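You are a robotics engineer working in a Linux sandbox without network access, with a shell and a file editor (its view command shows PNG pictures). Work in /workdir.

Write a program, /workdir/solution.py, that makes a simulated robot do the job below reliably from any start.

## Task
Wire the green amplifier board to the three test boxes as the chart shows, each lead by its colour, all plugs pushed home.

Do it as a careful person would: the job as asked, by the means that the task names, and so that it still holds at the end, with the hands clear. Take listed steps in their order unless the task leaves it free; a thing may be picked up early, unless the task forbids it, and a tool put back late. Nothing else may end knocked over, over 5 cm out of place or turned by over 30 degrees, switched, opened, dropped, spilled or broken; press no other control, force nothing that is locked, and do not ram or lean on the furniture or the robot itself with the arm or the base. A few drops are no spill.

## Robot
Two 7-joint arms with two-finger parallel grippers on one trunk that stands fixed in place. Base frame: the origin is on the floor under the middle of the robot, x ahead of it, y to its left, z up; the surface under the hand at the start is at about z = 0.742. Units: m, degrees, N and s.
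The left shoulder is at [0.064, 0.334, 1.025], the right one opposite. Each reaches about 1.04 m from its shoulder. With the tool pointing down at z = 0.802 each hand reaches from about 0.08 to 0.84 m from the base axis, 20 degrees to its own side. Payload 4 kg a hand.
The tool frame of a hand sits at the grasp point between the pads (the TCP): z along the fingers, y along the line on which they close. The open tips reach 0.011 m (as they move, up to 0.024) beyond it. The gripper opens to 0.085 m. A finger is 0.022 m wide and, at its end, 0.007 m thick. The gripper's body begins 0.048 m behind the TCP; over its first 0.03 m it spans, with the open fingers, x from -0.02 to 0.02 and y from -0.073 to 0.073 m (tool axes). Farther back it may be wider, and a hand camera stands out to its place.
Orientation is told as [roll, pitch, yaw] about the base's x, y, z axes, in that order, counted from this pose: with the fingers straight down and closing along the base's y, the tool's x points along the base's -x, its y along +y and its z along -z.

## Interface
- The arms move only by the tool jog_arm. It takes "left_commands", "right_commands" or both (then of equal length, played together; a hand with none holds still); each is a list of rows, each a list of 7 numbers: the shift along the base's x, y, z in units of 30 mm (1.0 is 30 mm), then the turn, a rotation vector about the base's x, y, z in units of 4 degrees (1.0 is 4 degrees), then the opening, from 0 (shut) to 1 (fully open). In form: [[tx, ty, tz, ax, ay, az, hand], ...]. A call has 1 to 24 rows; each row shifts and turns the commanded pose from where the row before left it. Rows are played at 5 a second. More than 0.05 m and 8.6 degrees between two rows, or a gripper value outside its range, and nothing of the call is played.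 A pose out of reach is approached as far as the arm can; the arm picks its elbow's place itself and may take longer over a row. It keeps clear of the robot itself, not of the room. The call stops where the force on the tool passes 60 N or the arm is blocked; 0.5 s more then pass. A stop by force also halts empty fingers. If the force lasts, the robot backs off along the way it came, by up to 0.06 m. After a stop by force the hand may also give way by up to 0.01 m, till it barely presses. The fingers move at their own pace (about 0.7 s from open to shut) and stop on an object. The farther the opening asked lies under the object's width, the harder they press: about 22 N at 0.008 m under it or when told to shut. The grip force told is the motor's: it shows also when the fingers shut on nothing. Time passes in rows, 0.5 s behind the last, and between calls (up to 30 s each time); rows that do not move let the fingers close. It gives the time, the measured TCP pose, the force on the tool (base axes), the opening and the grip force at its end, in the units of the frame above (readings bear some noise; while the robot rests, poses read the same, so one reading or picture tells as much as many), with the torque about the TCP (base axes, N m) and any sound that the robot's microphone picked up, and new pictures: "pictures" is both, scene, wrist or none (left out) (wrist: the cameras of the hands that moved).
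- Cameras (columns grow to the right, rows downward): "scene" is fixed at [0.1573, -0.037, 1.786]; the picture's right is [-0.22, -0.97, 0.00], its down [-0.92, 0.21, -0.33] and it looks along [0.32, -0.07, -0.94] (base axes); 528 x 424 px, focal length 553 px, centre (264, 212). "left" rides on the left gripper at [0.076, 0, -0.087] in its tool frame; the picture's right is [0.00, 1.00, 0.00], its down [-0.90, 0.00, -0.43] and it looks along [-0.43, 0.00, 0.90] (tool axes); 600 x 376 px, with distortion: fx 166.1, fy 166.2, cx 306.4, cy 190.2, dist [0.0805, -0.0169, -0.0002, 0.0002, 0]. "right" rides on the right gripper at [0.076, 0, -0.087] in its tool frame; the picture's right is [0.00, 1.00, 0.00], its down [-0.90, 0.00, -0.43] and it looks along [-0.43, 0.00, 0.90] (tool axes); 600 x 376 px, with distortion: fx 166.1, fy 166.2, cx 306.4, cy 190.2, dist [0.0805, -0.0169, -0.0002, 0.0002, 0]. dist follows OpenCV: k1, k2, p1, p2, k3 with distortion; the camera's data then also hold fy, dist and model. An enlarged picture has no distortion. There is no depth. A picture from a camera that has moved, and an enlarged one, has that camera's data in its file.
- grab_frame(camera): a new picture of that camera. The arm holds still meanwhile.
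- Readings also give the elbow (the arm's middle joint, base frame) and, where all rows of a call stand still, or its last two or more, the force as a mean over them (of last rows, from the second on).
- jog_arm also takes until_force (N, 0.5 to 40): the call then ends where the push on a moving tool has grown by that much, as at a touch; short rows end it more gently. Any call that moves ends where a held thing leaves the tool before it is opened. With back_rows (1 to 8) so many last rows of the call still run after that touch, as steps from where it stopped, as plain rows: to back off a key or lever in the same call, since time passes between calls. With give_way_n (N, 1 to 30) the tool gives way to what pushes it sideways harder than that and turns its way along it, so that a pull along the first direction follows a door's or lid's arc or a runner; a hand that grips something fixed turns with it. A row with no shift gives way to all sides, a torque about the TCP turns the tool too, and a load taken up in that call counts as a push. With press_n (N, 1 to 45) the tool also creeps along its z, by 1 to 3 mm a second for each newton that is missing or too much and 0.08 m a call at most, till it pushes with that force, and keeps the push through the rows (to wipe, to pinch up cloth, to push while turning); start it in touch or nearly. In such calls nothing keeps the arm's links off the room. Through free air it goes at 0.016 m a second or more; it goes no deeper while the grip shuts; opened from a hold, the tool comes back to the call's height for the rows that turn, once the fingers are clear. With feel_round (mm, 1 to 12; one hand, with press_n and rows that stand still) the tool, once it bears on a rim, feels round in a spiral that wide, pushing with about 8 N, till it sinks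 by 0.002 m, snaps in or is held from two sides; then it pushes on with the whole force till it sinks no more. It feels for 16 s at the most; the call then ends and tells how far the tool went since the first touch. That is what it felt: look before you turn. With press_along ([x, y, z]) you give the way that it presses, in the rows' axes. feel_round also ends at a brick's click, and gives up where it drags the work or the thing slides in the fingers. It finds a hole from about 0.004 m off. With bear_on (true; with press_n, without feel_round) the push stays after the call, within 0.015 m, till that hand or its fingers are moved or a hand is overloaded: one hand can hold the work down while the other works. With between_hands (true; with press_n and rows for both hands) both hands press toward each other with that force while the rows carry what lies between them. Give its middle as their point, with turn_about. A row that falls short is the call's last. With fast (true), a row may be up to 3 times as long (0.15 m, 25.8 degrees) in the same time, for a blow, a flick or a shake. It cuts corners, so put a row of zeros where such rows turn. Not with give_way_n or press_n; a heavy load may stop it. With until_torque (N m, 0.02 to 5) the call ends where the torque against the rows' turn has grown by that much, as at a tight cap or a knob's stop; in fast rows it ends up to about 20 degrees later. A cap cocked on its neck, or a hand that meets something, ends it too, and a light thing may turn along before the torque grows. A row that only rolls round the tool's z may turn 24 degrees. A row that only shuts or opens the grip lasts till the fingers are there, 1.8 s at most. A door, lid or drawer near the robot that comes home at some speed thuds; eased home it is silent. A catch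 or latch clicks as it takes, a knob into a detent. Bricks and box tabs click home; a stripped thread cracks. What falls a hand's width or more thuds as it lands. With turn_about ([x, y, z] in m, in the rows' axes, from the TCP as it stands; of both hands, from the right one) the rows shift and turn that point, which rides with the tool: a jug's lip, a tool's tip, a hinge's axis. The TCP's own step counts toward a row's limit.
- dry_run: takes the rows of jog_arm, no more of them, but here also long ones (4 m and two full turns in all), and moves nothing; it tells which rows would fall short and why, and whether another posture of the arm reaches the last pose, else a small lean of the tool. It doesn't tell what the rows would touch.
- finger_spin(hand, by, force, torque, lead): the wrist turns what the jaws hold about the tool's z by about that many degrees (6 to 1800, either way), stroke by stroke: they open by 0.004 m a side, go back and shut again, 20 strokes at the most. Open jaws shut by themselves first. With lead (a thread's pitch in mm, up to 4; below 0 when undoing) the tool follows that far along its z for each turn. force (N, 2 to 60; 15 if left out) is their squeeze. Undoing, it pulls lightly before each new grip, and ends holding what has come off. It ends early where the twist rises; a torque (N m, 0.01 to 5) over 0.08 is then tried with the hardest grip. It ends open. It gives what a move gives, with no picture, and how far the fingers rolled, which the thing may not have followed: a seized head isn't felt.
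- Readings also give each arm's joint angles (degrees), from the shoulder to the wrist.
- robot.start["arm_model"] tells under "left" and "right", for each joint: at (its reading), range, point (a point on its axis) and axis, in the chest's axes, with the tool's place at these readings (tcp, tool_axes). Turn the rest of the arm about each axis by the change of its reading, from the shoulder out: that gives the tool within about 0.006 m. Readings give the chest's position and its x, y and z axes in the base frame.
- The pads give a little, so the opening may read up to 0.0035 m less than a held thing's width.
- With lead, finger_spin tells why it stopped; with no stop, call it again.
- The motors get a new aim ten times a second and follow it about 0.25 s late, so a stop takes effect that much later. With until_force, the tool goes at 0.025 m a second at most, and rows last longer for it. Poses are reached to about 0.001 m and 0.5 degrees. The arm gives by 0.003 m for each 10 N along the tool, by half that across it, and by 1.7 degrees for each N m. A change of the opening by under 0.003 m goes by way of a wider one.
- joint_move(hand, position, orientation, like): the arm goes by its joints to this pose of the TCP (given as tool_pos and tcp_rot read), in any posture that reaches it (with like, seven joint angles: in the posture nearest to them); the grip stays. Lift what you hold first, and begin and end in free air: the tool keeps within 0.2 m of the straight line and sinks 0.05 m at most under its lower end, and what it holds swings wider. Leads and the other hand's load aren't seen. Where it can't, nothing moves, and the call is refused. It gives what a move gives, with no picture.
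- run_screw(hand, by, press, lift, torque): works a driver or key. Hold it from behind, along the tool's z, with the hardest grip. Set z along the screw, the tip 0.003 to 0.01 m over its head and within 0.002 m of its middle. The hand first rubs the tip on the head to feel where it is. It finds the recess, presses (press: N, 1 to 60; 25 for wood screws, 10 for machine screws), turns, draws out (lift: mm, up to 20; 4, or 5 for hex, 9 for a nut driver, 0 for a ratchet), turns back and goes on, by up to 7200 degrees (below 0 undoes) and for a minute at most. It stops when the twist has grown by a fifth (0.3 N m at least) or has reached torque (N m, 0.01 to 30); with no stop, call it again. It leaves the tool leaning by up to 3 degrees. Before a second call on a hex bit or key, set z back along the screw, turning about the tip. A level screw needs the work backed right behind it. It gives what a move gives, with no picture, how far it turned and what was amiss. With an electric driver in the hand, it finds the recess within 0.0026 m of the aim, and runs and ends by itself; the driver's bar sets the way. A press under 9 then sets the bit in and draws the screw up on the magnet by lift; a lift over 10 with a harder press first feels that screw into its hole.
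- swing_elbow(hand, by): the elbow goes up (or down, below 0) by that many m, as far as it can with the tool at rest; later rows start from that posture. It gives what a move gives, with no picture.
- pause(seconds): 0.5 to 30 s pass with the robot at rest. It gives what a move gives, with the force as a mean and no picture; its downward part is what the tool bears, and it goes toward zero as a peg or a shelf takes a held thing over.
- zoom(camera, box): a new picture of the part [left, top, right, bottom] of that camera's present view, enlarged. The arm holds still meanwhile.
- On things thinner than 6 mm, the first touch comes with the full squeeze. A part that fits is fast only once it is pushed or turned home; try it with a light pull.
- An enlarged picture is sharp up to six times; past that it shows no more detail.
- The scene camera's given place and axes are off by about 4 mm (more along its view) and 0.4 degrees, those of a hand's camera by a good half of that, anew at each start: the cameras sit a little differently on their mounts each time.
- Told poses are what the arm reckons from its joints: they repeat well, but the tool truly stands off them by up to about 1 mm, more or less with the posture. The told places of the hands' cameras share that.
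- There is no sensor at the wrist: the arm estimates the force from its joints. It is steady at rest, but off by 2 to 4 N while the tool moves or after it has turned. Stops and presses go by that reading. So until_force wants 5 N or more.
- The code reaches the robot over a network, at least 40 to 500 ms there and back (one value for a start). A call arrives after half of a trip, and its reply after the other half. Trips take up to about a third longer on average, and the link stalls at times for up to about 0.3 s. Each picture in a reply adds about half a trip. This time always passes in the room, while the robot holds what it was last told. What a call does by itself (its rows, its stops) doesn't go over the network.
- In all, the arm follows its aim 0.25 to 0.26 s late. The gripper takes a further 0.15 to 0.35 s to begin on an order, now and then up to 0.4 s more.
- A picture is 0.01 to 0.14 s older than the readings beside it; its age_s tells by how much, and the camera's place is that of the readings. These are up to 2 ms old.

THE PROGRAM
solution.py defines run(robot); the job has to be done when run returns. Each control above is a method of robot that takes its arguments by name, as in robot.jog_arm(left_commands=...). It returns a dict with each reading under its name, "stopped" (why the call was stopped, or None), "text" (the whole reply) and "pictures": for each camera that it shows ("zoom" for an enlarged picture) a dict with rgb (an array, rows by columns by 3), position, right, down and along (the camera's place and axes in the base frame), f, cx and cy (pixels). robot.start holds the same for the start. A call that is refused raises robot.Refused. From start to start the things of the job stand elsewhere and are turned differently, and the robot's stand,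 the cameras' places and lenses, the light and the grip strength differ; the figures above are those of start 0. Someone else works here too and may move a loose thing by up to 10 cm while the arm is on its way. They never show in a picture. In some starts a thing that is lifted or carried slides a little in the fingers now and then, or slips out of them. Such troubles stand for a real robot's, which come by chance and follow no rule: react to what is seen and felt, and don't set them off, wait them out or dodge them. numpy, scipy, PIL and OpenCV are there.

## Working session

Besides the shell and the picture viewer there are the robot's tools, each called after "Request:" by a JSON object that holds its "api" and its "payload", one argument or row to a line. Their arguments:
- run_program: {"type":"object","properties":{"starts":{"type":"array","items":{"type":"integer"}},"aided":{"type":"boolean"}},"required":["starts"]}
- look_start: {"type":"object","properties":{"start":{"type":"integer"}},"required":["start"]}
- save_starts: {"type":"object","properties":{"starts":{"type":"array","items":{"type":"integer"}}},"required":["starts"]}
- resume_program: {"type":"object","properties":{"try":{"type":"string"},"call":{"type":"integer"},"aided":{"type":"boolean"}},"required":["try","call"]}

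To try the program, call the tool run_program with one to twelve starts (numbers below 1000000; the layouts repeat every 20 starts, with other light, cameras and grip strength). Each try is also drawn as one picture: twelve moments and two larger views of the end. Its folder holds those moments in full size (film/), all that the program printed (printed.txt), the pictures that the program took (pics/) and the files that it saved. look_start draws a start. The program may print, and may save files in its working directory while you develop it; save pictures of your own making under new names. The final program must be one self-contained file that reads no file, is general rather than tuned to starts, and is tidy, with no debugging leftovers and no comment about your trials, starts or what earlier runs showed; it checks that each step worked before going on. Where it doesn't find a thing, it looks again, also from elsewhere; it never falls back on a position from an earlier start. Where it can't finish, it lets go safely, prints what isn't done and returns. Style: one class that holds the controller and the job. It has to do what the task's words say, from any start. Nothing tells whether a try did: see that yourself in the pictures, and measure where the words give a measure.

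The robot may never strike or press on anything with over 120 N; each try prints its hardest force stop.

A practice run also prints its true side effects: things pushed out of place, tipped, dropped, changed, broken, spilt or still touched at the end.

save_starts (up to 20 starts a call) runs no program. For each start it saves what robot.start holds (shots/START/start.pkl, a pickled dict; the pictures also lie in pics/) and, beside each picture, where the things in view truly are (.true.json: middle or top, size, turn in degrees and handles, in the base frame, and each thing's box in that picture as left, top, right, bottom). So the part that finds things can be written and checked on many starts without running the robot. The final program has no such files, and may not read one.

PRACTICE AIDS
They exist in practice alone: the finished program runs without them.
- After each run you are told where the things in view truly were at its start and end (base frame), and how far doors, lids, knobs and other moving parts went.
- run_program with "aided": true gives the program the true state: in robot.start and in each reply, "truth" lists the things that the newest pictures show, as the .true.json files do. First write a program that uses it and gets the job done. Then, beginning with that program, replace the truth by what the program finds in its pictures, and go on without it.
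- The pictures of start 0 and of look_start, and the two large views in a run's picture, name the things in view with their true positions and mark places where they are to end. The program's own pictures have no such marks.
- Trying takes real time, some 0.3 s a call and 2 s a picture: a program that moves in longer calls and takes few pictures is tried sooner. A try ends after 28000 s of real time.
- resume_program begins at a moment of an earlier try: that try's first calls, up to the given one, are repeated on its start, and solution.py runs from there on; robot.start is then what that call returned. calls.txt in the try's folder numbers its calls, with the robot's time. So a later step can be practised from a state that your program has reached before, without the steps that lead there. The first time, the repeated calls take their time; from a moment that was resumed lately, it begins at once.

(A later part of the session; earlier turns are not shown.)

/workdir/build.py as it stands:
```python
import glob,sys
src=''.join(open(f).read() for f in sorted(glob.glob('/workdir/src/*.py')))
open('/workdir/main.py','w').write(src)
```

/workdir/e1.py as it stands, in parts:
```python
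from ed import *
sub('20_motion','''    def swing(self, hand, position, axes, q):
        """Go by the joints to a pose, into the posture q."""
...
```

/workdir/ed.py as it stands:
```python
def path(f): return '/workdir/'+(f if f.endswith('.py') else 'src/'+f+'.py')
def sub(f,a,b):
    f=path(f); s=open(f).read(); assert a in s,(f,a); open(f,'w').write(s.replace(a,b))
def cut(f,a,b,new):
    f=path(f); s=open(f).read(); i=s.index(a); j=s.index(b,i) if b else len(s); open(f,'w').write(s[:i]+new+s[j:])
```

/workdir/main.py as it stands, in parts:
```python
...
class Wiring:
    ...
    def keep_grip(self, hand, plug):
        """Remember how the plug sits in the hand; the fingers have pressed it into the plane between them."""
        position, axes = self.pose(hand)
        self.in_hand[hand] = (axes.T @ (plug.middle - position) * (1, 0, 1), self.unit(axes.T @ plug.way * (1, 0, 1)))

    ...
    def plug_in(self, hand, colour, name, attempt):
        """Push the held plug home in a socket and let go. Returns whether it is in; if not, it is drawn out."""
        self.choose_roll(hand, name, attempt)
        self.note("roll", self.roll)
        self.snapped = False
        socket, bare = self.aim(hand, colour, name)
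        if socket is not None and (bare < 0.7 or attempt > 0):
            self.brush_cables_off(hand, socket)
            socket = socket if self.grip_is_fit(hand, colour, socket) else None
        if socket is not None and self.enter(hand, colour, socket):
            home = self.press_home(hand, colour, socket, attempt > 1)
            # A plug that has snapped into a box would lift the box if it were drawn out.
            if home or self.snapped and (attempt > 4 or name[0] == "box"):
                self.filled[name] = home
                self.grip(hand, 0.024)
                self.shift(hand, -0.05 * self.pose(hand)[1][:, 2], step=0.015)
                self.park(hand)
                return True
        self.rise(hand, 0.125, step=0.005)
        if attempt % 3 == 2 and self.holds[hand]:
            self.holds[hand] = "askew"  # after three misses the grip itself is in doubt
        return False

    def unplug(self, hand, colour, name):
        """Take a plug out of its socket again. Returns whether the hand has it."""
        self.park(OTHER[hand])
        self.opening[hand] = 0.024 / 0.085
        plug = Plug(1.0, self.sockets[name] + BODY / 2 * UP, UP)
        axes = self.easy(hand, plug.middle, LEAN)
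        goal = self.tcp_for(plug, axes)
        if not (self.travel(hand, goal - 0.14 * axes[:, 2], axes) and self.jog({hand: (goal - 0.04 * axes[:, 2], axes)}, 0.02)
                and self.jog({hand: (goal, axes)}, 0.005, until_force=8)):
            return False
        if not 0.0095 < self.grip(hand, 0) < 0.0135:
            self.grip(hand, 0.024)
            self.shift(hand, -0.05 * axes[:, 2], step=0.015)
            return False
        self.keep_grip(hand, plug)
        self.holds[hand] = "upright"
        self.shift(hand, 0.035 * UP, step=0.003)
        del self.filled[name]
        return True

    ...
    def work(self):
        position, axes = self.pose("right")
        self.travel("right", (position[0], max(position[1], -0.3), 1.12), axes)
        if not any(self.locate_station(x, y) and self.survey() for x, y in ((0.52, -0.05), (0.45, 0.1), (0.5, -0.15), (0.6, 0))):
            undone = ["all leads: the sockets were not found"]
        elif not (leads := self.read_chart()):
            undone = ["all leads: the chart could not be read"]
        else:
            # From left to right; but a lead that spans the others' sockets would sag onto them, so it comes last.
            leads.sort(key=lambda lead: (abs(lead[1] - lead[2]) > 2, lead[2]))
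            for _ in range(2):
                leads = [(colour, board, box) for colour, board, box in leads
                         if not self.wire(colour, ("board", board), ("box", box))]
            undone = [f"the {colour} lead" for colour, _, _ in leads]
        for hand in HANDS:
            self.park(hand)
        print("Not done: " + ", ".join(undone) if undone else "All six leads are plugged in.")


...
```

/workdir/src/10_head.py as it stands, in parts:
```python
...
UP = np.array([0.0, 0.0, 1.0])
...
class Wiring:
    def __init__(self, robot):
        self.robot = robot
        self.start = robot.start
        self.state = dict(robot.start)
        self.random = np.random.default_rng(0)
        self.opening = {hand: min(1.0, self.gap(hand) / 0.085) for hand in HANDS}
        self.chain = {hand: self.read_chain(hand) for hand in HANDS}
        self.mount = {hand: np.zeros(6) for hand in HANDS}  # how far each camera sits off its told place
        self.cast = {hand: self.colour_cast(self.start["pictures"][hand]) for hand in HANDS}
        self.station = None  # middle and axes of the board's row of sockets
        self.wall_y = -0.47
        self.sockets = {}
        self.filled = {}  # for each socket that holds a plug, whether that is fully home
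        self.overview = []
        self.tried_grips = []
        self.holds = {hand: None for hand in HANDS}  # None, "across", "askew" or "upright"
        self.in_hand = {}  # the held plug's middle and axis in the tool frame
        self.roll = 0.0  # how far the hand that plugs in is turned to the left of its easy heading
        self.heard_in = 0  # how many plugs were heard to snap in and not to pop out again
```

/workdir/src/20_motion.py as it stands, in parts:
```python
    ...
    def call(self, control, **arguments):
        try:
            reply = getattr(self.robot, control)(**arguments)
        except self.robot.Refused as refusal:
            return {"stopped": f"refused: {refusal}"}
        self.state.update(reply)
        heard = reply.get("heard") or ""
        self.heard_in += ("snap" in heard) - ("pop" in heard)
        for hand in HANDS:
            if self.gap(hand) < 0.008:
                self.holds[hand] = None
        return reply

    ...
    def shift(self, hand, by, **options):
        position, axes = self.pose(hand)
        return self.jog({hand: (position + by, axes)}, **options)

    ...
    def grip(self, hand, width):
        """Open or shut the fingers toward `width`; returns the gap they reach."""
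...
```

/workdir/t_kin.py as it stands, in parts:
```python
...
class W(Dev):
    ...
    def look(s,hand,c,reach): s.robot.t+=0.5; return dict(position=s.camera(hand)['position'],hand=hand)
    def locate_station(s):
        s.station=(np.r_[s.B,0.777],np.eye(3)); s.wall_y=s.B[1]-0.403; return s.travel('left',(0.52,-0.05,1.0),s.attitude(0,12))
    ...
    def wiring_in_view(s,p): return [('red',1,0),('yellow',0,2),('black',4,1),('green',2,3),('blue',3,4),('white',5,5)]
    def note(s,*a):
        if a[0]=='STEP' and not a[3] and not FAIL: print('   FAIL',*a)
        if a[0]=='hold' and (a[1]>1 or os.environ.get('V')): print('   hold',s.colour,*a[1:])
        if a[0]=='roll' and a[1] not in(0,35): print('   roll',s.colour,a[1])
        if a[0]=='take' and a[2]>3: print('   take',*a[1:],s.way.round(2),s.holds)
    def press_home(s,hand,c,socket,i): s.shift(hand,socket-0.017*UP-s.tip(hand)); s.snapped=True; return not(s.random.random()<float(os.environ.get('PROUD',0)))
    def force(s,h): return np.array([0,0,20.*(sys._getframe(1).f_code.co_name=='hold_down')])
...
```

```bash
cd /workdir; export OMP_NUM_THREADS=1; PYTHONPATH=. python3 - <<'E'
from ed import *
sub('10_head','''        self.heard_in = 0 ''','''        self.snapped = False  # whether the plug that is being plugged in has snapped
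        self.heard_in = 0 ''')
sub('20_motion','''        self.heard_in +=''','''        self.snapped |= "snap" in heard
        self.heard_in +=''')
sub('80_plug','''(attempt > 4 or name[0] == "box"):''','''(attempt > 4 or name[0] == "box" or not self.holds[hand]):''')
cut('80_plug','''        if not 0.0095 < self.grip(hand, 0) < 0.0135:
            self.grip(hand, 0.024)
            self.shift(hand, -0.05 * axes''','''    def note''','''        before = self.heard_in
        if 0.0095 < self.grip(hand, 0) < 0.0135:
            self.keep_grip(hand, plug)
            self.holds[hand] = "upright"
            self.shift(hand, 0.035 * UP, step=0.003)
        if self.heard_in < before:
            del self.filled[name]
            return True
        self.grip(hand, 0.024)
        self.shift(hand, -0.05 * axes[:, 2], step=0.015)
        return False

''')
sub('80_plug','Returns whether the hand has it."""','Returns whether it came out."""')
sub('90_job','''            undone = [f"the {colour} lead" for colour, _, _ in leads]
''','''            undone = [f"the {colour} lead" for colour, _, _ in leads]
            if self.heard_in < len(self.filled):
                undone.append("a plug that was heard to come out again")
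''')
E
python3 build.py; sed -i 's/def locate_station(s):/def locate_station(s,*a):/; s/s.snapped=True; return/s.snapped=True; s.heard_in+=1; return/' t_kin.py; (python3 t_kin.py 0 2 14 1 7 > /tmp/k1 2>&1 & python3 t_kin.py 3 5 8 18 12 > /tmp/k2 2>&1; wait); cat /tmp/k1 /tmp/k2 | cut -c1-160
```

```text
All six leads are plugged in.
== 0 [ 0.45 -0.17] t 829 joint moves 1010 last black {'left': None, 'right': None} cpu 14
   take (-20, 60.0) 4.313575955879699 [0.48 0.19 0.86] {'left': None, 'right': 'upright'}
All six leads are plugged in.
== 2 [ 0.45 -0.07] t 833 joint moves 1209 last black {'left': None, 'right': None} cpu 15
travel failed  left [ 0.713  -0.0721  0.957 ] survey
travel failed  left [ 0.6901 -0.0225  0.957 ] survey
travel failed  left [ 0.6441 -0.0629  0.937 ] survey
travel failed  left [ 0.6919 -0.0675  0.977 ] survey
travel failed  right [ 0.6998 -0.0472  0.957 ] survey
   roll white 21
All six leads are plugged in.
== 14 [ 0.648 -0.072] t 797 joint moves 1009 last black {'left': None, 'right': None} cpu 16
travel failed  left [ 0.6649 -0.1229  0.957 ] survey
travel failed  left [ 0.6466 -0.0714  0.957 ] survey
   roll white 14
   take (0, 60.0) 3.213053996404973 [0.44 0.39 0.81] {'left': None, 'right': 'upright'}
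All six leads are plugged in.
== 1 [ 0.6  -0.12] t 860 joint moves 1113 last black {'left': None, 'right': None} cpu 19
travel failed  left [ 0.6145 -0.1757  0.957 ] survey
travel failed  left [ 0.6013 -0.1227  0.957 ] survey
All six leads are plugged in.
== 7 [ 0.55 -0.17] t 844 joint moves 1409 last black {'left': None, 'right': None} cpu 18
travel failed  left [ 0.6647 -0.1744  0.957 ] survey
travel failed  left [ 0.6491 -0.122   0.957 ] survey
travel failed  left [ 0.5978 -0.1554  0.937 ] survey
travel failed  left [ 0.6445 -0.1668  0.977 ] survey
All six leads are plugged in.
== 3 [ 0.6  -0.17] t 819 joint moves 1409 last black {'left': None, 'right': None} cpu 15
    bring_tip/aim slack left 0.089 white [45, 66, 1, 7, 7, 95, 146]
    bring_tip/enter slack left 0.089 white [45, 66, 1, 7, 7, 95, 146]
    enter/plug_in slack left 0.089 white [45, 66, 1, 7, 7, 95, 146]
    press_home/plug_in slack left 0.089 white [45, 66, 1, 7, 7, 95, 146]
    plug_in slack left 0.089 white [45, 66, 1, 7, 7, 95, 146]
    rise/park slack left 0.089 white [45, 66, 1, 7, 7, 95, 146]
    park/plug_in slack left 0.089 white [45, 66, 1, 7, 7, 95, 146]
   roll white 7
All six leads are plugged in.
== 5 [ 0.55 -0.07] t 843 joint moves 2011 last black {'left': None, 'right': None} cpu 14
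    <genexpr>/take_hanging slack right 0.099 white [14, 30, -1, 34, -24, 111, -51]
All six leads are plugged in.
== 8 [ 0.45 -0.17] t 815 joint moves 909 last black {'left': None, 'right': None} cpu 16
travel failed  left [ 0.721  -0.0657  0.957 ] survey
travel failed  left [ 0.6975 -0.0164  0.957 ] survey
travel failed  left [ 0.6519 -0.0573  0.937 ] survey
travel failed  left [ 0.6999 -0.0614  0.977 ] survey
travel failed  right [ 0.7078 -0.0411  0.957 ] survey
All six leads are plugged in.
== 18 [ 0.656 -0.066] t 822 joint moves 1509 last black {'left': None, 'right': None} cpu 11
travel failed  left [ 0.6104 -0.1758  0.957 ] survey
travel failed  left [ 0.5975 -0.1228  0.957 ] survey
   roll white 14
All six leads are plugged in.
== 12 [ 0.546 -0.17 ] t 816 joint moves 1208 last black {'left': None, 'right': None} cpu 12
```

```bash
cd /workdir && ls && wc -l src/*.py main.py solution.py && cat mkdev.py && cat sm.sh
```

```text
__pycache__
boxviews.py
build.py
dev.py
e1.py
ed.py
f.sh
lib0.py
main.py
mkdev.py
mont.py
old
pics
pz.py
runs
shots
sm.sh
solution.py
src
stands.pk
start0
t1.py
t2.py
t3.py
t4.py
t5.py
t_a.py
t_b.py
t_chart.py
t_cr.py
t_des.py
t_dim.py
t_dim2.py
t_f.py
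t_g2.py
t_gr.py
t_gs.py
t_hang.py
t_hd.py
t_ih.py
t_ih2.py
t_jm.py
t_kin.py
t_lie.py
t_lie2.py
t_loc.py
t_pr.py
t_push.py
t_push2.py
t_ring.py
t_st.py
t_top.py
t_tw.py
t_v.py
t_w.py
t_wb.py
t_wb2.py
t_wb3.py
v
x1.py
x_deep.py
    57 src/10_head.py
   243 src/20_motion.py
    18 src/25_places.py
    75 src/30_camera.py
   119 src/40_survey.py
    44 src/45_chart.py
   180 src/50_plugs.py
   150 src/60_pick.py
   199 src/70_take.py
   233 src/80_plug.py
    80 src/90_job.py
  1398 main.py
  1453 solution.py
  4249 total
import sys,re
m=open('main.py').read(); m=m[:m.index('def run(robot):')]
d=open('dev.py').read(); d=d[:d.index('def resume(')].replace("; sys.path.insert(0,'/workdir')","").replace('from main import *\n','')
d=re.sub(r"class Fake:.*?\ndef L\(f\).*?\n","",d,flags=re.S)
extra=open(sys.argv[1]).read() if len(sys.argv)>1 else ''
open('solution.py','w').write(m+d+'''
class Cap(Exception): pass
class R(Run):
    def next_step(s,*a):
        if s.state['clock']>1900: raise Cap()
        return super().next_step(*a)
'''+extra+'''
def run(robot):
    try: R(robot).work()
    except Cap: print('capped')
''')
for r in runs/$1*; do echo == $r; grep "STEP" $r/log.txt | awk '{w=($5=="let"?$7:$6); if(w!="True") printf "%s%s:%s ", $2,$4,$5}'; echo; echo -n "  stands: "; grep "NOTE.* stands" $r/log.txt | sed 's/[][]/ /g' | awk '{printf "%.2f/%.1f ", $4,$NF*1000}'; echo; echo -n "  heard: "; grep HEARD $r/log.txt | sort | uniq -c | tr -s ' \n' ' '; echo; grep -c REFUSED $r/log.txt; grep "STOP" $r/log.txt | grep -v "grown\|until_force\|touch" | sed 's/.*STOP//' | cut -c1-90 | sort | uniq -c; done
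```

```bash
cd /workdir && cat src/10_head.py src/20_motion.py src/25_places.py
```

```text
from collections import Counter, namedtuple
from itertools import cycle, islice, product

import cv2
import numpy as np
from scipy.optimize import least_squares, linear_sum_assignment
from scipy.spatial.transform import Rotation

HANDS = ("left", "right")
OTHER = {"left": "right", "right": "left"}
UP = np.array([0.0, 0.0, 1.0])
FINGERS_DOWN = np.diag([-1.0, 1.0, -1.0])

# Sizes of the things, m.
TABLE_Z = 0.742
BOARD_HEIGHT, BOX_HEIGHT = 0.035, 0.055
PITCH = 0.038
PIN, BODY, TAIL = 0.017, 0.030, 0.010
PIN_RADIUS, BODY_RADIUS, CABLE_RADIUS = 0.002, 0.00595, 0.0016
PIN_GRIP = -0.0285  # from a plug's middle to where the fingers hold only its pin

# The leads' colours, and how bright their lines on the chart are against its paper (red, green, blue).
COLOURS = ("red", "yellow", "black", "green", "blue", "white")
CHART_INKS = np.array([(0.91, 0.3, 0.29), (0.99, 0.85, 0.28), (0.26, 0.27, 0.28),
                       (0.26, 0.62, 0.37), (0.24, 0.41, 0.8), (1.0, 1.0, 1.0)])

# How the hands lean while they hold a plug upright, degrees.
LEAN = 35.0
SIDE = {"left": 1.0, "right": -1.0}
PLUGGING_HAND = {"board": "left", "box": "right"}

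# A plug as it is seen: how well it fits, the middle of its body, and its axis from the pin to the cable.
Plug = namedtuple("Plug", "score middle way")


class Wiring:
    def __init__(self, robot):
        self.robot = robot
        self.start = robot.start
        self.state = dict(robot.start)
        self.random = np.random.default_rng(0)
        self.opening = {hand: min(1.0, self.gap(hand) / 0.085) for hand in HANDS}
        self.chain = {hand: self.read_chain(hand) for hand in HANDS}
        self.mount = {hand: np.zeros(6) for hand in HANDS}  # how far each camera sits off its told place
        self.cast = {hand: self.colour_cast(self.start["pictures"][hand]) for hand in HANDS}
        self.station = None  # middle and axes of the board's row of sockets
        self.wall_y = -0.47
        self.sockets = {}
        self.filled = {}  # for each socket that holds a plug, whether that is fully home
        self.overview = []
        self.tried_grips = []
        self.holds = {hand: None for hand in HANDS}  # None, "across", "askew" or "upright"
        self.in_hand = {}  # the held plug's middle and axis in the tool frame
        self.roll = 0.0  # how far the hand that plugs in is turned to the left of its easy heading
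        self.snapped = False  # whether the plug that is being plugged in has snapped
        self.heard_in = 0  # how many plugs were heard to snap in and not to pop out again

    # ------------------------------------------------------------------ readings

    def pose(self, hand):
        turn = Rotation.from_euler("xyz", self.state[hand + "_tcp_rot"], degrees=True)
        return np.array(self.state[hand + "_tool_pos"]), turn.as_matrix() @ FINGERS_DOWN

    def joints(self, hand):
        return np.radians(self.state[hand + "_joint angles"])

    def gap(self, hand):
        return self.state[hand + "_finger_gap"]

    def force(self, hand):
        return np.array(self.state[hand + "_contact_force"])

    def call(self, control, **arguments):
        try:
            reply = getattr(self.robot, control)(**arguments)
        except self.robot.Refused as refusal:
            return {"stopped": f"refused: {refusal}"}
        self.state.update(reply)
        heard = reply.get("heard") or ""
        self.snapped |= "snap" in heard
        self.heard_in += ("snap" in heard) - ("pop" in heard)
        for hand in HANDS:
            if self.gap(hand) < 0.008:
                self.holds[hand] = None
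        return reply

    # ------------------------------------------------------------------ arm model

    @staticmethod
    def attitude(heading, lean=0.0):
        """Tool axes with the fingers leaning toward `heading` and the camera on the near, lower side."""
        return Rotation.from_euler("yz", [-lean, heading], degrees=True).as_matrix() @ FINGERS_DOWN

    def read_chain(self, hand):
        model = self.state["arm_model"][hand]
        axes, origin = np.array(self.state["chest axes"]).T, np.array(self.state["chest position"])
        joint_axes = np.array(model["axis"]) @ axes.T
        joint_axes /= np.linalg.norm(joint_axes, axis=1, keepdims=True)
        cross = np.array([np.cross(np.eye(3), axis) for axis in joint_axes])
        return dict(at=np.radians(model["at"]), range=np.radians(model["range"]), axes=joint_axes,
                    cross=cross, cross2=cross @ cross, points=np.array(model["point"]) @ axes.T + origin,
                    tcp=axes @ model["tcp"] + origin,
                    tool=Rotation.from_matrix(axes @ np.array(model["tool_axes"]).T).as_matrix())

    def forward(self, hand, q):
        """Tool position, tool axes, joint points and Jacobian at the joint angles q."""
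        chain = self.chain[hand]
        change = (q - chain["at"])[:, None, None]
        turns = np.eye(3) + np.sin(change) * chain["cross"] + (1 - np.cos(change)) * chain["cross2"]
        turn, shift = np.eye(3), np.zeros(3)
        points, axes = np.empty((7, 3)), np.empty((7, 3))
        for i in range(7):
            points[i], axes[i] = turn @ chain["points"][i] + shift, turn @ chain["axes"][i]
            turn = turn @ turns[i]
            shift = points[i] - turn @ chain["points"][i]
        tcp = turn @ chain["tcp"] + shift
        return tcp, turn @ chain["tool"], points, np.vstack([np.cross(axes, tcp - points).T, axes.T])

    def inverse(self, hand, q, position, axes, steps=25):
        """The joint angles for a pose that lie nearest to q, or None."""
        q = np.array(q, float)
        for _ in range(steps):
            tcp, tool, _, jacobian = self.forward(hand, q)
            error = np.r_[position - tcp, cv2.Rodrigues(axes @ tool.T)[0].ravel()]
            if np.abs(error).max() < 2e-4:
                return q
            step = jacobian.T @ np.linalg.solve(jacobian @ jacobian.T + 2e-5 * np.eye(6), error)
            q += step * min(1.0, 0.3 / np.abs(step).max())
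        return None

    def spheres(self, hand, q):
        """Centres and radii of spheres that cover the arm."""
        tcp, tool, points, _ = self.forward(hand, q)
        links = np.vstack([np.linspace(points[1], points[3], 7), np.linspace(points[3], points[5], 6)[1:]])
        parts = np.array([[0, 0, -0.25, 0.048], [0, 0, -0.19, 0.048], [0, 0, -0.14, 0.048],
                          [-0.005, 0, -0.085, 0.048], [0.076, 0, -0.09, 0.025],
                          [0.06, 0.03, -0.14, 0.025], [0.06, -0.03, -0.14, 0.025],
                          [0, 0.05, -0.064, 0.018], [0, -0.05, -0.064, 0.018],
                          [0, 0.026, -0.02, 0.02], [0, -0.026, -0.02, 0.02], [0, 0, 0, 0.022]])
        return (np.vstack([links, tcp + parts[:, :3] @ tool.T]),
                np.r_[np.full(len(links), 0.055), parts[:, 3]])

    def clearance(self, hand, q, other_q=None):
        """Least distance of the arm from the side wall, the chart and the other arm."""
        centres, radii = self.spheres(hand, q)
        others, other_radii = self.spheres(OTHER[hand], self.joints(OTHER[hand]) if other_q is None else other_q)
        apart = np.linalg.norm(centres[:, None] - others, axis=2) - radii[:, None] - other_radii
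        room = min((centres[:, 1] - radii).min() - self.wall_y, apart.min() - 0.015)
        if self.station is not None:
            local = self.to_station(centres)
            front = (0.25 - local[:, 0]) * 0.88 + (centres[:, 2] - TABLE_Z) * 0.47
            outside = np.maximum.reduce([front, np.abs(local[:, 1]) - 0.23, centres[:, 2] - TABLE_Z - 0.29])
            room = min(room, (outside - radii).min())
        return room

    def slack(self, hand, q):
        """Least distance of a joint from its limits, radians."""
        limits = self.chain[hand]["range"]
        return min((q - limits[:, 0]).min(), (limits[:, 1] - q).min())

    def discomfort(self, hand, q):
        """Low for a posture with the elbow up, the wrist bent, and room all round."""
        limits = self.chain[hand]["range"]
        near_limit = np.maximum(0, (0.5, 0.3, 0.5, 0.3, 0.5, 0.5, 0.5) - np.minimum(q - limits[:, 0], limits[:, 1] - q))
        return (8 * (near_limit ** 2).sum() + 0.3 * q[2] ** 2 + max(0, 0.6 - q[5]) ** 2
                + 600 * max(0, 0.06 - self.clearance(hand, q)) ** 2)

    def postures(self, hand, position, axes):
        """The postures that reach a pose within the joints' limits, the most comfortable first."""
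        wrist = position - 0.31 * axes[:, 2] - self.chain[hand]["points"][1]
        azimuth = np.arctan2(wrist[1], wrist[0]) * np.sign(self.chain[hand]["axes"][0, 2])
        seeds = [np.array([azimuth, 0.6, 0, 1.5, 0, 0.9, roll]) for roll in (0, 1.6, -1.6, 3.1)]
        seed = min(seeds, key=lambda q: -np.trace(self.forward(hand, q)[1].T @ axes))
        first = self.inverse(hand, seed, position, axes, 80)
        if first is None:
            return []
        family = [first]
        for sign in (1, -1):
            q, way = first, sign * np.eye(7)[2]
            for _ in range(18):
                null = np.linalg.svd(self.forward(hand, q)[3])[2][-1]
                way = null * np.sign(null @ way)
                q = self.inverse(hand, q + 0.22 * way, position, axes)
                if q is None:
                    break
                family.append(q)
        family += [q * [1, 1, 1, 1, 1, -1, 1] + [0, 0, 0, 0, np.pi, 0, np.pi] for q in family if q[5] < 0]
        family = [(q + np.pi) % (2 * np.pi) - np.pi for q in family]
        family = [q for q in family if self.slack(hand, q) > 0.08]
        return sorted(family, key=lambda q: self.discomfort(hand, q))

    @staticmethod
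    def between(start, end, count):
        """`count` evenly spaced poses after `start`, up to `end`."""
        turn = Rotation.from_matrix(end[1] @ start[1].T).as_rotvec()
        return [(start[0] + t * (end[0] - start[0]), Rotation.from_rotvec(t * turn).as_matrix() @ start[1])
                for t in np.arange(1, count + 1) / count]

    @staticmethod
    def rows_needed(start, end, step):
        angle = Rotation.from_matrix(end[1] @ start[1].T).magnitude()
        return int(max(1, np.ceil(np.linalg.norm(end[0] - start[0]) / step), np.ceil(angle / np.radians(7))))

    def follow(self, hand, q, end):
        """The posture in which a straight move from q to the pose `end` arrives, or None if it is unsafe."""
        start = self.forward(hand, q)[:2]
        least = min(0.005, self.clearance(hand, q) - 0.002)
        tightest = min(0.04, self.slack(hand, q) - 0.01)
        for position, axes in self.between(start, end, self.rows_needed(start, end, 0.03)):
            q = self.inverse(hand, q, position, axes)
            if q is None or self.slack(hand, q) < tightest or self.clearance(hand, q) < least:
                return None
        return q

    def sweep_is_clear(self, hand, q, lowest):
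        """Whether the arm can go by its joints from where it is to q, with the tool above `lowest`."""
        start = self.joints(hand)
        least = min(0.005, self.clearance(hand, start) - 0.002)
        return all(self.clearance(hand, on_way) >= least and self.forward(hand, on_way)[0][2] > lowest
                   for on_way in np.linspace(start, q, 16))

    # ------------------------------------------------------------------ moves

    def jog(self, goals, step=0.035, **options):
        """Move one or both hands straight to their goals, {hand: (position, axes)}. Returns whether they got there."""
        starts = {hand: self.pose(hand) for hand in goals}
        count = max(self.rows_needed(starts[hand], goals[hand], step) for hand in goals)
        rows = {}
        for hand, (position, axes) in goals.items():
            turn = Rotation.from_matrix(axes @ starts[hand][1].T).as_rotvec(degrees=True)
            row = np.r_[(position - starts[hand][0]) / 0.03, turn / 4] / count
            rows[hand] = [[*row.tolist(), self.opening[hand]]] * count
        for first in range(0, count, 24):
            commands = {hand + "_commands": rows[hand][first:first + 24] for hand in goals}
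            if self.call("jog_arm", **commands, **options)["stopped"]:
                return False
        return all(np.linalg.norm(self.pose(hand)[0] - goals[hand][0]) < 0.008 for hand in goals)

    def carry(self, goals, step, **options):
        """Like jog, for moves with a lead in the hands: in stages, between which an elbow that has sunk is raised."""
        count = max(self.rows_needed(self.pose(hand), goals[hand], step) for hand in goals) // 7 + 1
        for poses in zip(*(self.between(self.pose(hand), goals[hand], count) for hand in goals)):
            for hand, pose in zip(goals, poses):
                ahead = self.follow(hand, self.joints(hand), pose)
                tight = ahead is None or abs(ahead[2]) > 0.55 or ahead[5] < 0.3 or self.clearance(hand, ahead) < 0.035
                if tight and abs(self.joints(hand)[2]) > 0.15:
                    self.call("swing_elbow", hand=hand, by=0.2)
            if not self.jog(dict(zip(goals, poses)), step, **options):
                return False
        return True

    def shift(self, hand, by, **options):
        position, axes = self.pose(hand)
        return self.jog({hand: (position + by, axes)}, **options)

    def rise(self, hand, height, **options):
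        """Go straight up, if need be, till the tool is this high over the table."""
        missing = TABLE_Z + height - self.pose(hand)[0][2]
        return missing < 0.005 or self.shift(hand, missing * UP, **options)

    def steps(self, hand, shifts, **options):
        """Play the shifts as the rows of one call."""
        rows = [[*(np.array(shift) / 0.03).tolist(), 0, 0, 0, self.opening[hand]] for shift in shifts]
        self.call("jog_arm", **{hand + "_commands": rows}, **options)

    def swing(self, hand, position, axes, q, may_halve=True):
        """Go by the joints to a pose, into the posture q; in two halves if the robot refuses the whole way."""
        orientation = Rotation.from_matrix(axes @ FINGERS_DOWN).as_euler("xyz", degrees=True)
        stopped = self.call("joint_move", hand=hand, position=position.tolist(), orientation=orientation.tolist(),
                            like=np.degrees(q).tolist())["stopped"]
        if stopped and stopped.startswith("refused") and may_halve:
            half = (self.joints(hand) + q) / 2
            return self.swing(hand, *self.forward(hand, half)[:2], half, False) and self.swing(hand, position, axes, q, False)
        return not stopped

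    def travel(self, hand, position, axes, step=0.035):
        """Bring a hand through free air to a pose and into a good posture. Returns whether it is there."""
        position = np.array(position, float)
        lowest = min(position[2], self.pose(hand)[0][2]) - 0.04
        straight = self.follow(hand, self.joints(hand), (position, axes))
        worst = np.inf if straight is None else self.discomfort(hand, straight)
        if worst > 0.2:
            better = (q for q in self.postures(hand, position, axes)[:12]
                      if self.discomfort(hand, q) < worst - 0.12 and self.sweep_is_clear(hand, q, lowest))
            start = self.joints(hand)
            for q in islice(better, 3):
                if self.swing(hand, position, axes, q):
                    return True
                if np.abs(self.joints(hand) - start).max() > 0.02:
                    return False
        return straight is not None and self.jog({hand: (position, axes)}, step)

    def grip(self, hand, width):
        """Open or shut the fingers toward `width`; returns the gap they reach."""
        self.opening[hand] = float(np.clip(width / 0.085, 0, 1))
        if width > 0:
            self.holds[hand] = None
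        self.steps(hand, np.zeros((1, 3)))
        return self.gap(hand)


    def azimuth(self, hand, position):
        """The direction from the hand's shoulder to a place, degrees."""
        offset = position - self.chain[hand]["points"][1]
        return np.degrees(np.arctan2(offset[1], offset[0]))

    def easy(self, hand, position, lean, roll=0):
        """An attitude at this place that keeps the wrist well within its range."""
        return self.attitude(self.azimuth(hand, position) + 33 + roll, lean)

    def park(self, hand):
        """Raise a hand to its own side, out of the other's way."""
        position = np.array([0.46, 0.38, 1.1] if hand == "left" else [0.44, self.wall_y + 0.16, 1.17])
        if np.linalg.norm(self.pose(hand)[0] - position) < 0.01:
            return True
        self.rise(hand, 0.19)
        return self.travel(hand, position, self.easy(hand, position, 15))
```

```bash
cd /workdir && cat src/80_plug.py src/90_job.py
```

```text
    # ------------------------------------------------------------------ plugging in

    def tip(self, hand):
        """Where the tip of the held plug's pin is."""
        middle, way = self.in_hand[hand]
        position, axes = self.pose(hand)
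        return position + axes @ (middle - (BODY / 2 + PIN) * way)

    def plugging_pose(self, hand, tip):
        """The pose in which the held plug stands upright with its tip at this place."""
        middle, way = self.in_hand[hand]
        axes = self.easy(hand, tip, LEAN, self.roll)
        axes = self.aligning(axes @ way, UP) @ axes
        return tip - axes @ (middle - (BODY / 2 + PIN) * way), axes

    def choose_roll(self, hand, name, attempt):
        """Turned to the left, the hand throws the slack cable away from a box's socket; but it needs room on its right."""
        roomy = name[0] == "box" and name[1] > 0 and all(row != "box" or index < name[1] for row, index in self.filled)
        for less in (0, 7, 14, 21, 28, 35):
            self.roll = ((35, 15, 45) if roomy else (0, -10, 10))[attempt % 3] - less
            position, axes = self.plugging_pose(hand, self.sockets[name])
            postures = self.postures(hand, position - 0.05 * axes[:, 2], axes)
            if not roomy or postures and self.clearance(hand, postures[0]) > 0.012:
                return

    def leads_between(self, row, one, other):
        """Whether a plug stands in this row of sockets between two places, going sideways."""
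        right, left = sorted((one[1], other[1]))
        return any(name[0] == row and right + 0.01 < self.sockets[name][1] < left - 0.01 for name in self.filled)

    def waiting_place(self, hand, socket):
        """Where a hand waits with its plug while the other works at this socket: higher if leads arch up on its side."""
        if hand == "left":
            row, low, high = "board", (-0.07, 0.14, 0.15), (-0.05, 0.11, 0.19)
        else:
            row, low, high = "box", (0.08, -0.15, 0.14), (0.09, -0.07, 0.21)
        return socket + (high if self.leads_between(row, socket, socket + low) else low)

    def bring_tip(self, hand, socket, offset, step):
        """Stand the held plug upright with its tip near a socket; the other hand follows if it holds the lead."""
        goals = {hand: self.plugging_pose(hand, socket + offset)}
        if self.holds[OTHER[hand]]:
            position = self.waiting_place(OTHER[hand], socket)
            goals[OTHER[hand]] = (position, self.carrying(OTHER[hand], position))
        return self.carry(goals, step)

    @staticmethod
    def meet(sights):
        """The point nearest to the rays (eye, point)."""
        across = [np.eye(3) - np.outer(point - eye, point - eye) / np.sum((point - eye) ** 2) for eye, point in sights]
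        return np.linalg.solve(sum(across), sum(a @ eye for a, (eye, _) in zip(across, sights)))

    def sight_socket(self, picture, socket, reach):
        """The ray (eye, point) on which a picture shows the socket, in a list that is empty if it is hidden, and its score."""
        ring, score = self.find_ring(picture, socket, reach)
        self.note("ring", (ring - socket) * 1000, score)
        seen = score > 0.55 or score > 0.25 and np.linalg.norm(ring - socket) < 0.002
        return [(picture["position"], ring)] * int(seen), score

    def find_pushed(self, hand, name):
        """Look for the empty sockets of a board or box that may have been pushed; move its sockets if all of those are seen."""
        row = [other for other in self.sockets if other[0] == name[0] and (name[0] == "board" or other[1] // 2 == name[1] // 2)]
        empty = np.array([self.sockets[other] for other in row if other not in self.filled])
        centre, cell = empty.mean(axis=0), 0.0006
        reach = np.abs(empty - centre).max(axis=0)[:2] + 0.045
        score, points = self.ring_scores(self.look(hand, centre, (*reach, 0)), centre, reach, cell)
        score = cv2.dilate(score, np.ones((7, 7))) + 0.2 * cv2.blur(score, (7, 7))
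        distance = np.linalg.norm(points - centre, axis=2)
        fits = []
        for angle in np.radians(np.arange(-20, 21)):
            turn = Rotation.from_euler("z", angle)
            worst = np.min([cv2.warpAffine(score, np.c_[np.eye(2), -offset[1::-1] / cell], score.shape[::-1])
                            for offset in turn.apply(empty - centre)], axis=0) - 2 * distance - 0.2 * abs(angle)
            fits.append((worst.max(), points[np.unravel_index(worst.argmax(), worst.shape)], turn))
        fit, middle, turn = max(fits, key=lambda fit: fit[0])
        self.note("pushed", float(fit), middle - centre, turn.as_rotvec(degrees=True))
        if fit > 0.7:
            self.sockets.update({other: middle + turn.apply(self.sockets[other] - centre) for other in row})

    def aim(self, hand, colour, name):
        """Bring the held plug over a socket, measuring both anew. Returns the socket's place, or None, and how bare it is."""
        side, bare = self.easy(hand, self.sockets[name], LEAN, self.roll)[:, 1], 0.0
        # A lead's second plug passes high over the other leads, as the fingers would scoop their cables up.
        if not self.holds[OTHER[hand]] and self.leads_between(name[0], self.tip(hand), self.sockets[name]):
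            over = (0, 0.03 * SIDE[hand], TABLE_Z + 0.19 - self.sockets[name][2])
            if not self.bring_tip(hand, self.sockets[name], over, 0.02):
                return None, bare
        for ahead, aside in ((0.04, 0), (0.01, 0.03), (0.02, -0.03), (0.04, 0)):
            socket = self.sockets[name]
            if not self.bring_tip(hand, socket, ahead * np.cross(side, UP) + aside * side + 0.085 * UP, 0.025):
                return None, bare
            high, bare = self.sight_socket(self.look(hand, socket, (0.028, 0.028, 0)), socket, 0.008)
            if high:
                socket = high[0][1]
                break
            self.find_pushed(hand, name)
        # Over the board the plug comes in low from the near side, and pushes back the cables that hang there.
        route = [(0, 0.06)] if name[0] == "box" else [(-0.03, 0.06), (-0.03, 0.007), (0.018, 0.007)]
        for beyond, height in route + [(0, 0.01)]:
            if not self.bring_tip(hand, socket, self.station[1] @ (beyond, 0, height), 0.02 if height > 0.05 else 0.012):
                return None, bare
        picture = self.look(hand, socket + 0.03 * UP, (0.01, 0.01, 0.036))
        low, score = self.sight_socket(picture, socket, 0.006)
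        if low:
            socket = self.meet(high + low) if high else low[0][1]
        self.sockets[name] = np.r_[socket[:2], self.sockets[name][2]]
        return socket if self.check_grip(hand, colour, picture) else None, max(bare, score)

    def brush_cables_off(self, hand, socket):
        """Draw the pin just over the panel, past the socket and out to four sides, so that no cable stays under the rim."""
        self.shift(hand, socket + (0.009, 0, 0.005) - self.tip(hand))
        self.shift(hand, -0.008 * UP, step=0.001, until_force=5)
        touched = self.tip(hand)[2]
        centre = np.r_[socket[:2], touched - 2 * CABLE_RADIUS * (touched > socket[2] + 0.0024) + 0.0008]
        self.shift(hand, 0.015 * UP)
        for way in np.array([(1, 1, 0), (-1, -1, 0), (-1, 1, 0), (1, -1, 0)]) / np.sqrt(2):
            stroke = centre + 0.0045 * np.cross(UP, way) + np.outer(np.linspace(-0.01, 0.027, 9), way)
            places = [self.tip(hand), stroke[0] + 0.018 * UP, stroke[0] + 0.006 * UP, stroke[0], *stroke,
                      stroke[-1] + 0.018 * UP]
            self.steps(hand, np.diff(places, axis=0))
        self.shift(hand, socket + 0.018 * UP - self.tip(hand), step=0.015)
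        self.shift(hand, -0.008 * UP)

    def enter(self, hand, colour, socket):
        """Lower the pin into the socket's mouth. A small miss along the line of sight can't be seen, so it is felt for."""
        ahead = self.unit(self.pose(hand)[1][:, 2] * (1, 1, 0))
        for nudge in (0, 0.002, -0.002, 0.004, -0.004):
            if not self.bring_tip(hand, socket, nudge * ahead + 0.005 * UP, 0.005):
                return False
            self.shift(hand, (socket + nudge * ahead - self.tip(hand)) * (1, 1, 0) - 0.012 * UP, step=0.002, until_force=9)
            self.note("depth", (socket - self.tip(hand))[2])
            if not self.holds[hand] or (socket - self.tip(hand))[2] > 0.0026:
                return bool(self.holds[hand])
            self.shift(hand, 0.012 * UP, step=0.004)
            if not self.grip_is_fit(hand, colour, socket):
                return False
        return False

    def grip_is_fit(self, hand, colour, socket):
        """Whether the hand over a socket still holds its plug fit for plugging in."""
        return bool(self.holds[hand]) and self.check_grip(hand, colour, self.look(hand, socket + 0.03 * UP, (0.01, 0.01, 0.036)))

    def stands_proud(self, hand, colour, socket):
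        """How far the held plug in a socket is from home, as the hand's camera sees it, and how well it is seen."""
        picture = self.look(hand, socket + 0.022 * UP, (0.012, 0.012, 0.03))
        side = self.unit(np.cross(UP, socket - picture["position"]))
        plug = max((self.fit_plug([picture], colour, Plug(0, socket + (BODY / 2 + proud) * UP, UP),
                                  [0.002 * UP, 0.0007 * side], [0.02 * side], True)
                    for proud in (0, 0.004, 0.008)), key=lambda fit: fit.score)
        self.note("stands", plug.score, plug.middle - socket - BODY / 2 * UP)
        return plug.middle[2] - BODY / 2 - socket[2], plug.score

    def push(self, hand, force, socket):
        """Press the held plug down with this force, then ease off. Returns how deep its pin went."""
        self.steps(hand, np.zeros((10, 3)), press_n=force, press_along=[0, 0, -1])
        depth = (socket - self.tip(hand))[2]
        self.note("pressed", force, depth, self.snapped)
        for _ in range(3):
            if self.force(hand)[2] > 6:
                self.steps(hand, [0.0004 * self.force(hand)[2] * UP])
        return depth

    def grip_higher(self, hand):
        """Take a new hold of a plug that stands in a socket, so that the fingertips don't reach the panel before it."""
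        by, (middle, way) = 0.008 - self.sticks_out(hand), self.in_hand[hand]
        self.grip(hand, 0.018)
        self.shift(hand, by * UP, step=0.004)
        if 0.0095 < self.grip(hand, 0) < 0.0135:
            self.holds[hand], self.in_hand[hand] = "upright", (middle - by * way, way)
        return bool(self.holds[hand])

    def press_home(self, hand, colour, socket, insist):
        """Push the entered plug till it snaps in. Returns whether it is then fully home."""
        depth = self.push(hand, 21, socket)
        if depth > 0.009 and self.sticks_out(hand) < (0.0005 if self.snapped else 0.004):
            if not self.grip_higher(hand):
                return False
            depth = self.push(hand, 21, socket)
        smoothly = self.snapped and depth > PIN - 0.0015
        # A plug that stops just short of home mostly stands on a cable, which a harder push would pinch.
        if not self.snapped and (depth < 0.01 or insist):
            self.push(hand, 27, socket)
        proud, score = self.stands_proud(hand, colour, socket)
        return self.snapped and (proud < 0.0013 or score < (0.33 if smoothly else 0.26))

    def plug_in(self, hand, colour, name, attempt):
        """Push the held plug home in a socket and let go. Returns whether it is in; if not, it is drawn out."""
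        self.choose_roll(hand, name, attempt)
        self.note("roll", self.roll)
        self.snapped = False
        socket, bare = self.aim(hand, colour, name)
        if socket is not None and (bare < 0.7 or attempt > 0):
            self.brush_cables_off(hand, socket)
            socket = socket if self.grip_is_fit(hand, colour, socket) else None
        if socket is not None and self.enter(hand, colour, socket):
            home = self.press_home(hand, colour, socket, attempt > 1)
            # A plug that has snapped into a box would lift the box if it were drawn out.
            if home or self.snapped and (attempt > 4 or name[0] == "box" or not self.holds[hand]):
                self.filled[name] = home
                self.grip(hand, 0.024)
                self.shift(hand, -0.05 * self.pose(hand)[1][:, 2], step=0.015)
                self.park(hand)
                return True
        self.rise(hand, 0.125, step=0.005)
        if attempt % 3 == 2 and self.holds[hand]:
            self.holds[hand] = "askew"  # after three misses the grip itself is in doubt
        return False

    def unplug(self, hand, colour, name):
        """Take a plug out of its socket again. Returns whether it came out."""
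        self.park(OTHER[hand])
        self.opening[hand] = 0.024 / 0.085
        plug = Plug(1.0, self.sockets[name] + BODY / 2 * UP, UP)
        axes = self.easy(hand, plug.middle, LEAN)
        goal = self.tcp_for(plug, axes)
        if not (self.travel(hand, goal - 0.14 * axes[:, 2], axes) and self.jog({hand: (goal - 0.04 * axes[:, 2], axes)}, 0.02)
                and self.jog({hand: (goal, axes)}, 0.005, until_force=8)):
            return False
        before = self.heard_in
        if 0.0095 < self.grip(hand, 0) < 0.0135:
            self.keep_grip(hand, plug)
            self.holds[hand] = "upright"
            self.shift(hand, 0.035 * UP, step=0.003)
        if self.heard_in < before:
            del self.filled[name]
            return True
        self.grip(hand, 0.024)
        self.shift(hand, -0.05 * axes[:, 2], step=0.015)
        return False

    def note(self, *words):
        pass

    # ------------------------------------------------------------------ the job

    def next_step(self, colour, first, second, failures):
        """Do what the lead needs next. Returns the step and whether it worked."""
        holders = [hand for hand in HANDS if self.holds[hand]]
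        poor = [hand for grip in ("across", "askew") for hand in HANDS if self.holds[hand] == grip]
        if first in self.filled:
            hand = PLUGGING_HAND[second[0]]
            if self.holds[hand] == "upright":
                return "second", self.plug_in(hand, colour, second, failures["second"])
            self.grip(hand, 0.03)
            return "unplug", first[0] == "board" and self.unplug(OTHER[hand], colour, first)
        if not holders:
            return "pick", self.pick(colour)
        if len(holders) == 1:
            if failures["take"] % 3 == 2:
                self.lay_down(holders[0])
                return "take", False
            return "take", self.take_hanging(OTHER[holders[0]], colour, failures["take"])
        if poor:
            return "let go", self.let_hang(poor[0])
        return "first", self.plug_in(PLUGGING_HAND[first[0]], colour, first, failures["first"])

    def wire(self, colour, board, box):
        """Bring one lead into its two sockets. Returns whether both plugs are home."""
        # The board comes first, as a plug can be drawn from it again. But between sockets that lie straight behind
        # each other the slack cable would then droop onto the box's socket; down to the board's it doesn't reach.
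        first, second = (box, board) if board[1] == box[1] else (board, box)
        failures = Counter()
        self.tried_grips = []
        for _ in range(50):
            if second in self.filled:
                return self.filled[board] and self.filled[box]
            step, worked = self.next_step(colour, first, second, failures)
            self.note("STEP", colour, step, worked, self.holds)
            if not worked:
                failures[step] += 1
                self.overview = []
                for hand in HANDS:
                    if not self.holds[hand]:
                        self.park(hand)
                if failures[step] >= 7:
                    break
        self.let_go(first in self.filled)
        return False

    def let_go(self, plugged):
        """Put down what the hands hold."""
        if all(self.holds.values()):
            self.side_by_side("right")
            self.grip("right", 0.05)
        for hand in HANDS:
            if self.holds[hand] and not plugged:
                self.lay_down(hand)
            self.grip(hand, 0.05)
            self.park(hand)

    def work(self):
        position, axes = self.pose("right")
        self.travel("right", (position[0], max(position[1], -0.3), 1.12), axes)
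        if not any(self.locate_station(x, y) and self.survey() for x, y in ((0.52, -0.05), (0.45, 0.1), (0.5, -0.15), (0.6, 0))):
            undone = ["all leads: the sockets were not found"]
        elif not (leads := self.read_chart()):
            undone = ["all leads: the chart could not be read"]
        else:
            # From left to right; but a lead that spans the others' sockets would sag onto them, so it comes last.
            leads.sort(key=lambda lead: (abs(lead[1] - lead[2]) > 2, lead[2]))
            for _ in range(2):
                leads = [(colour, board, box) for colour, board, box in leads
                         if not self.wire(colour, ("board", board), ("box", box))]
            undone = [f"the {colour} lead" for colour, _, _ in leads]
            if self.heard_in < len(self.filled):
                undone.append("a plug that was heard to come out again")
        for hand in HANDS:
            self.park(hand)
        print("Not done: " + ", ".join(undone) if undone else "All six leads are plugged in.")


def run(robot):
    Wiring(robot).work()
```

```bash
cd /workdir && python3 build.py && python3 mkdev.py && python3 -c "import ast;ast.parse(open('solution.py').read());print('ok')" && rm -rf old/src028 && cp -r src old/src028 && df -h . | tail -1 && du -sh runs
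```

```text
ok
/dev/vda        252G  9.3G   72G  12% /
7.8G	runs
```

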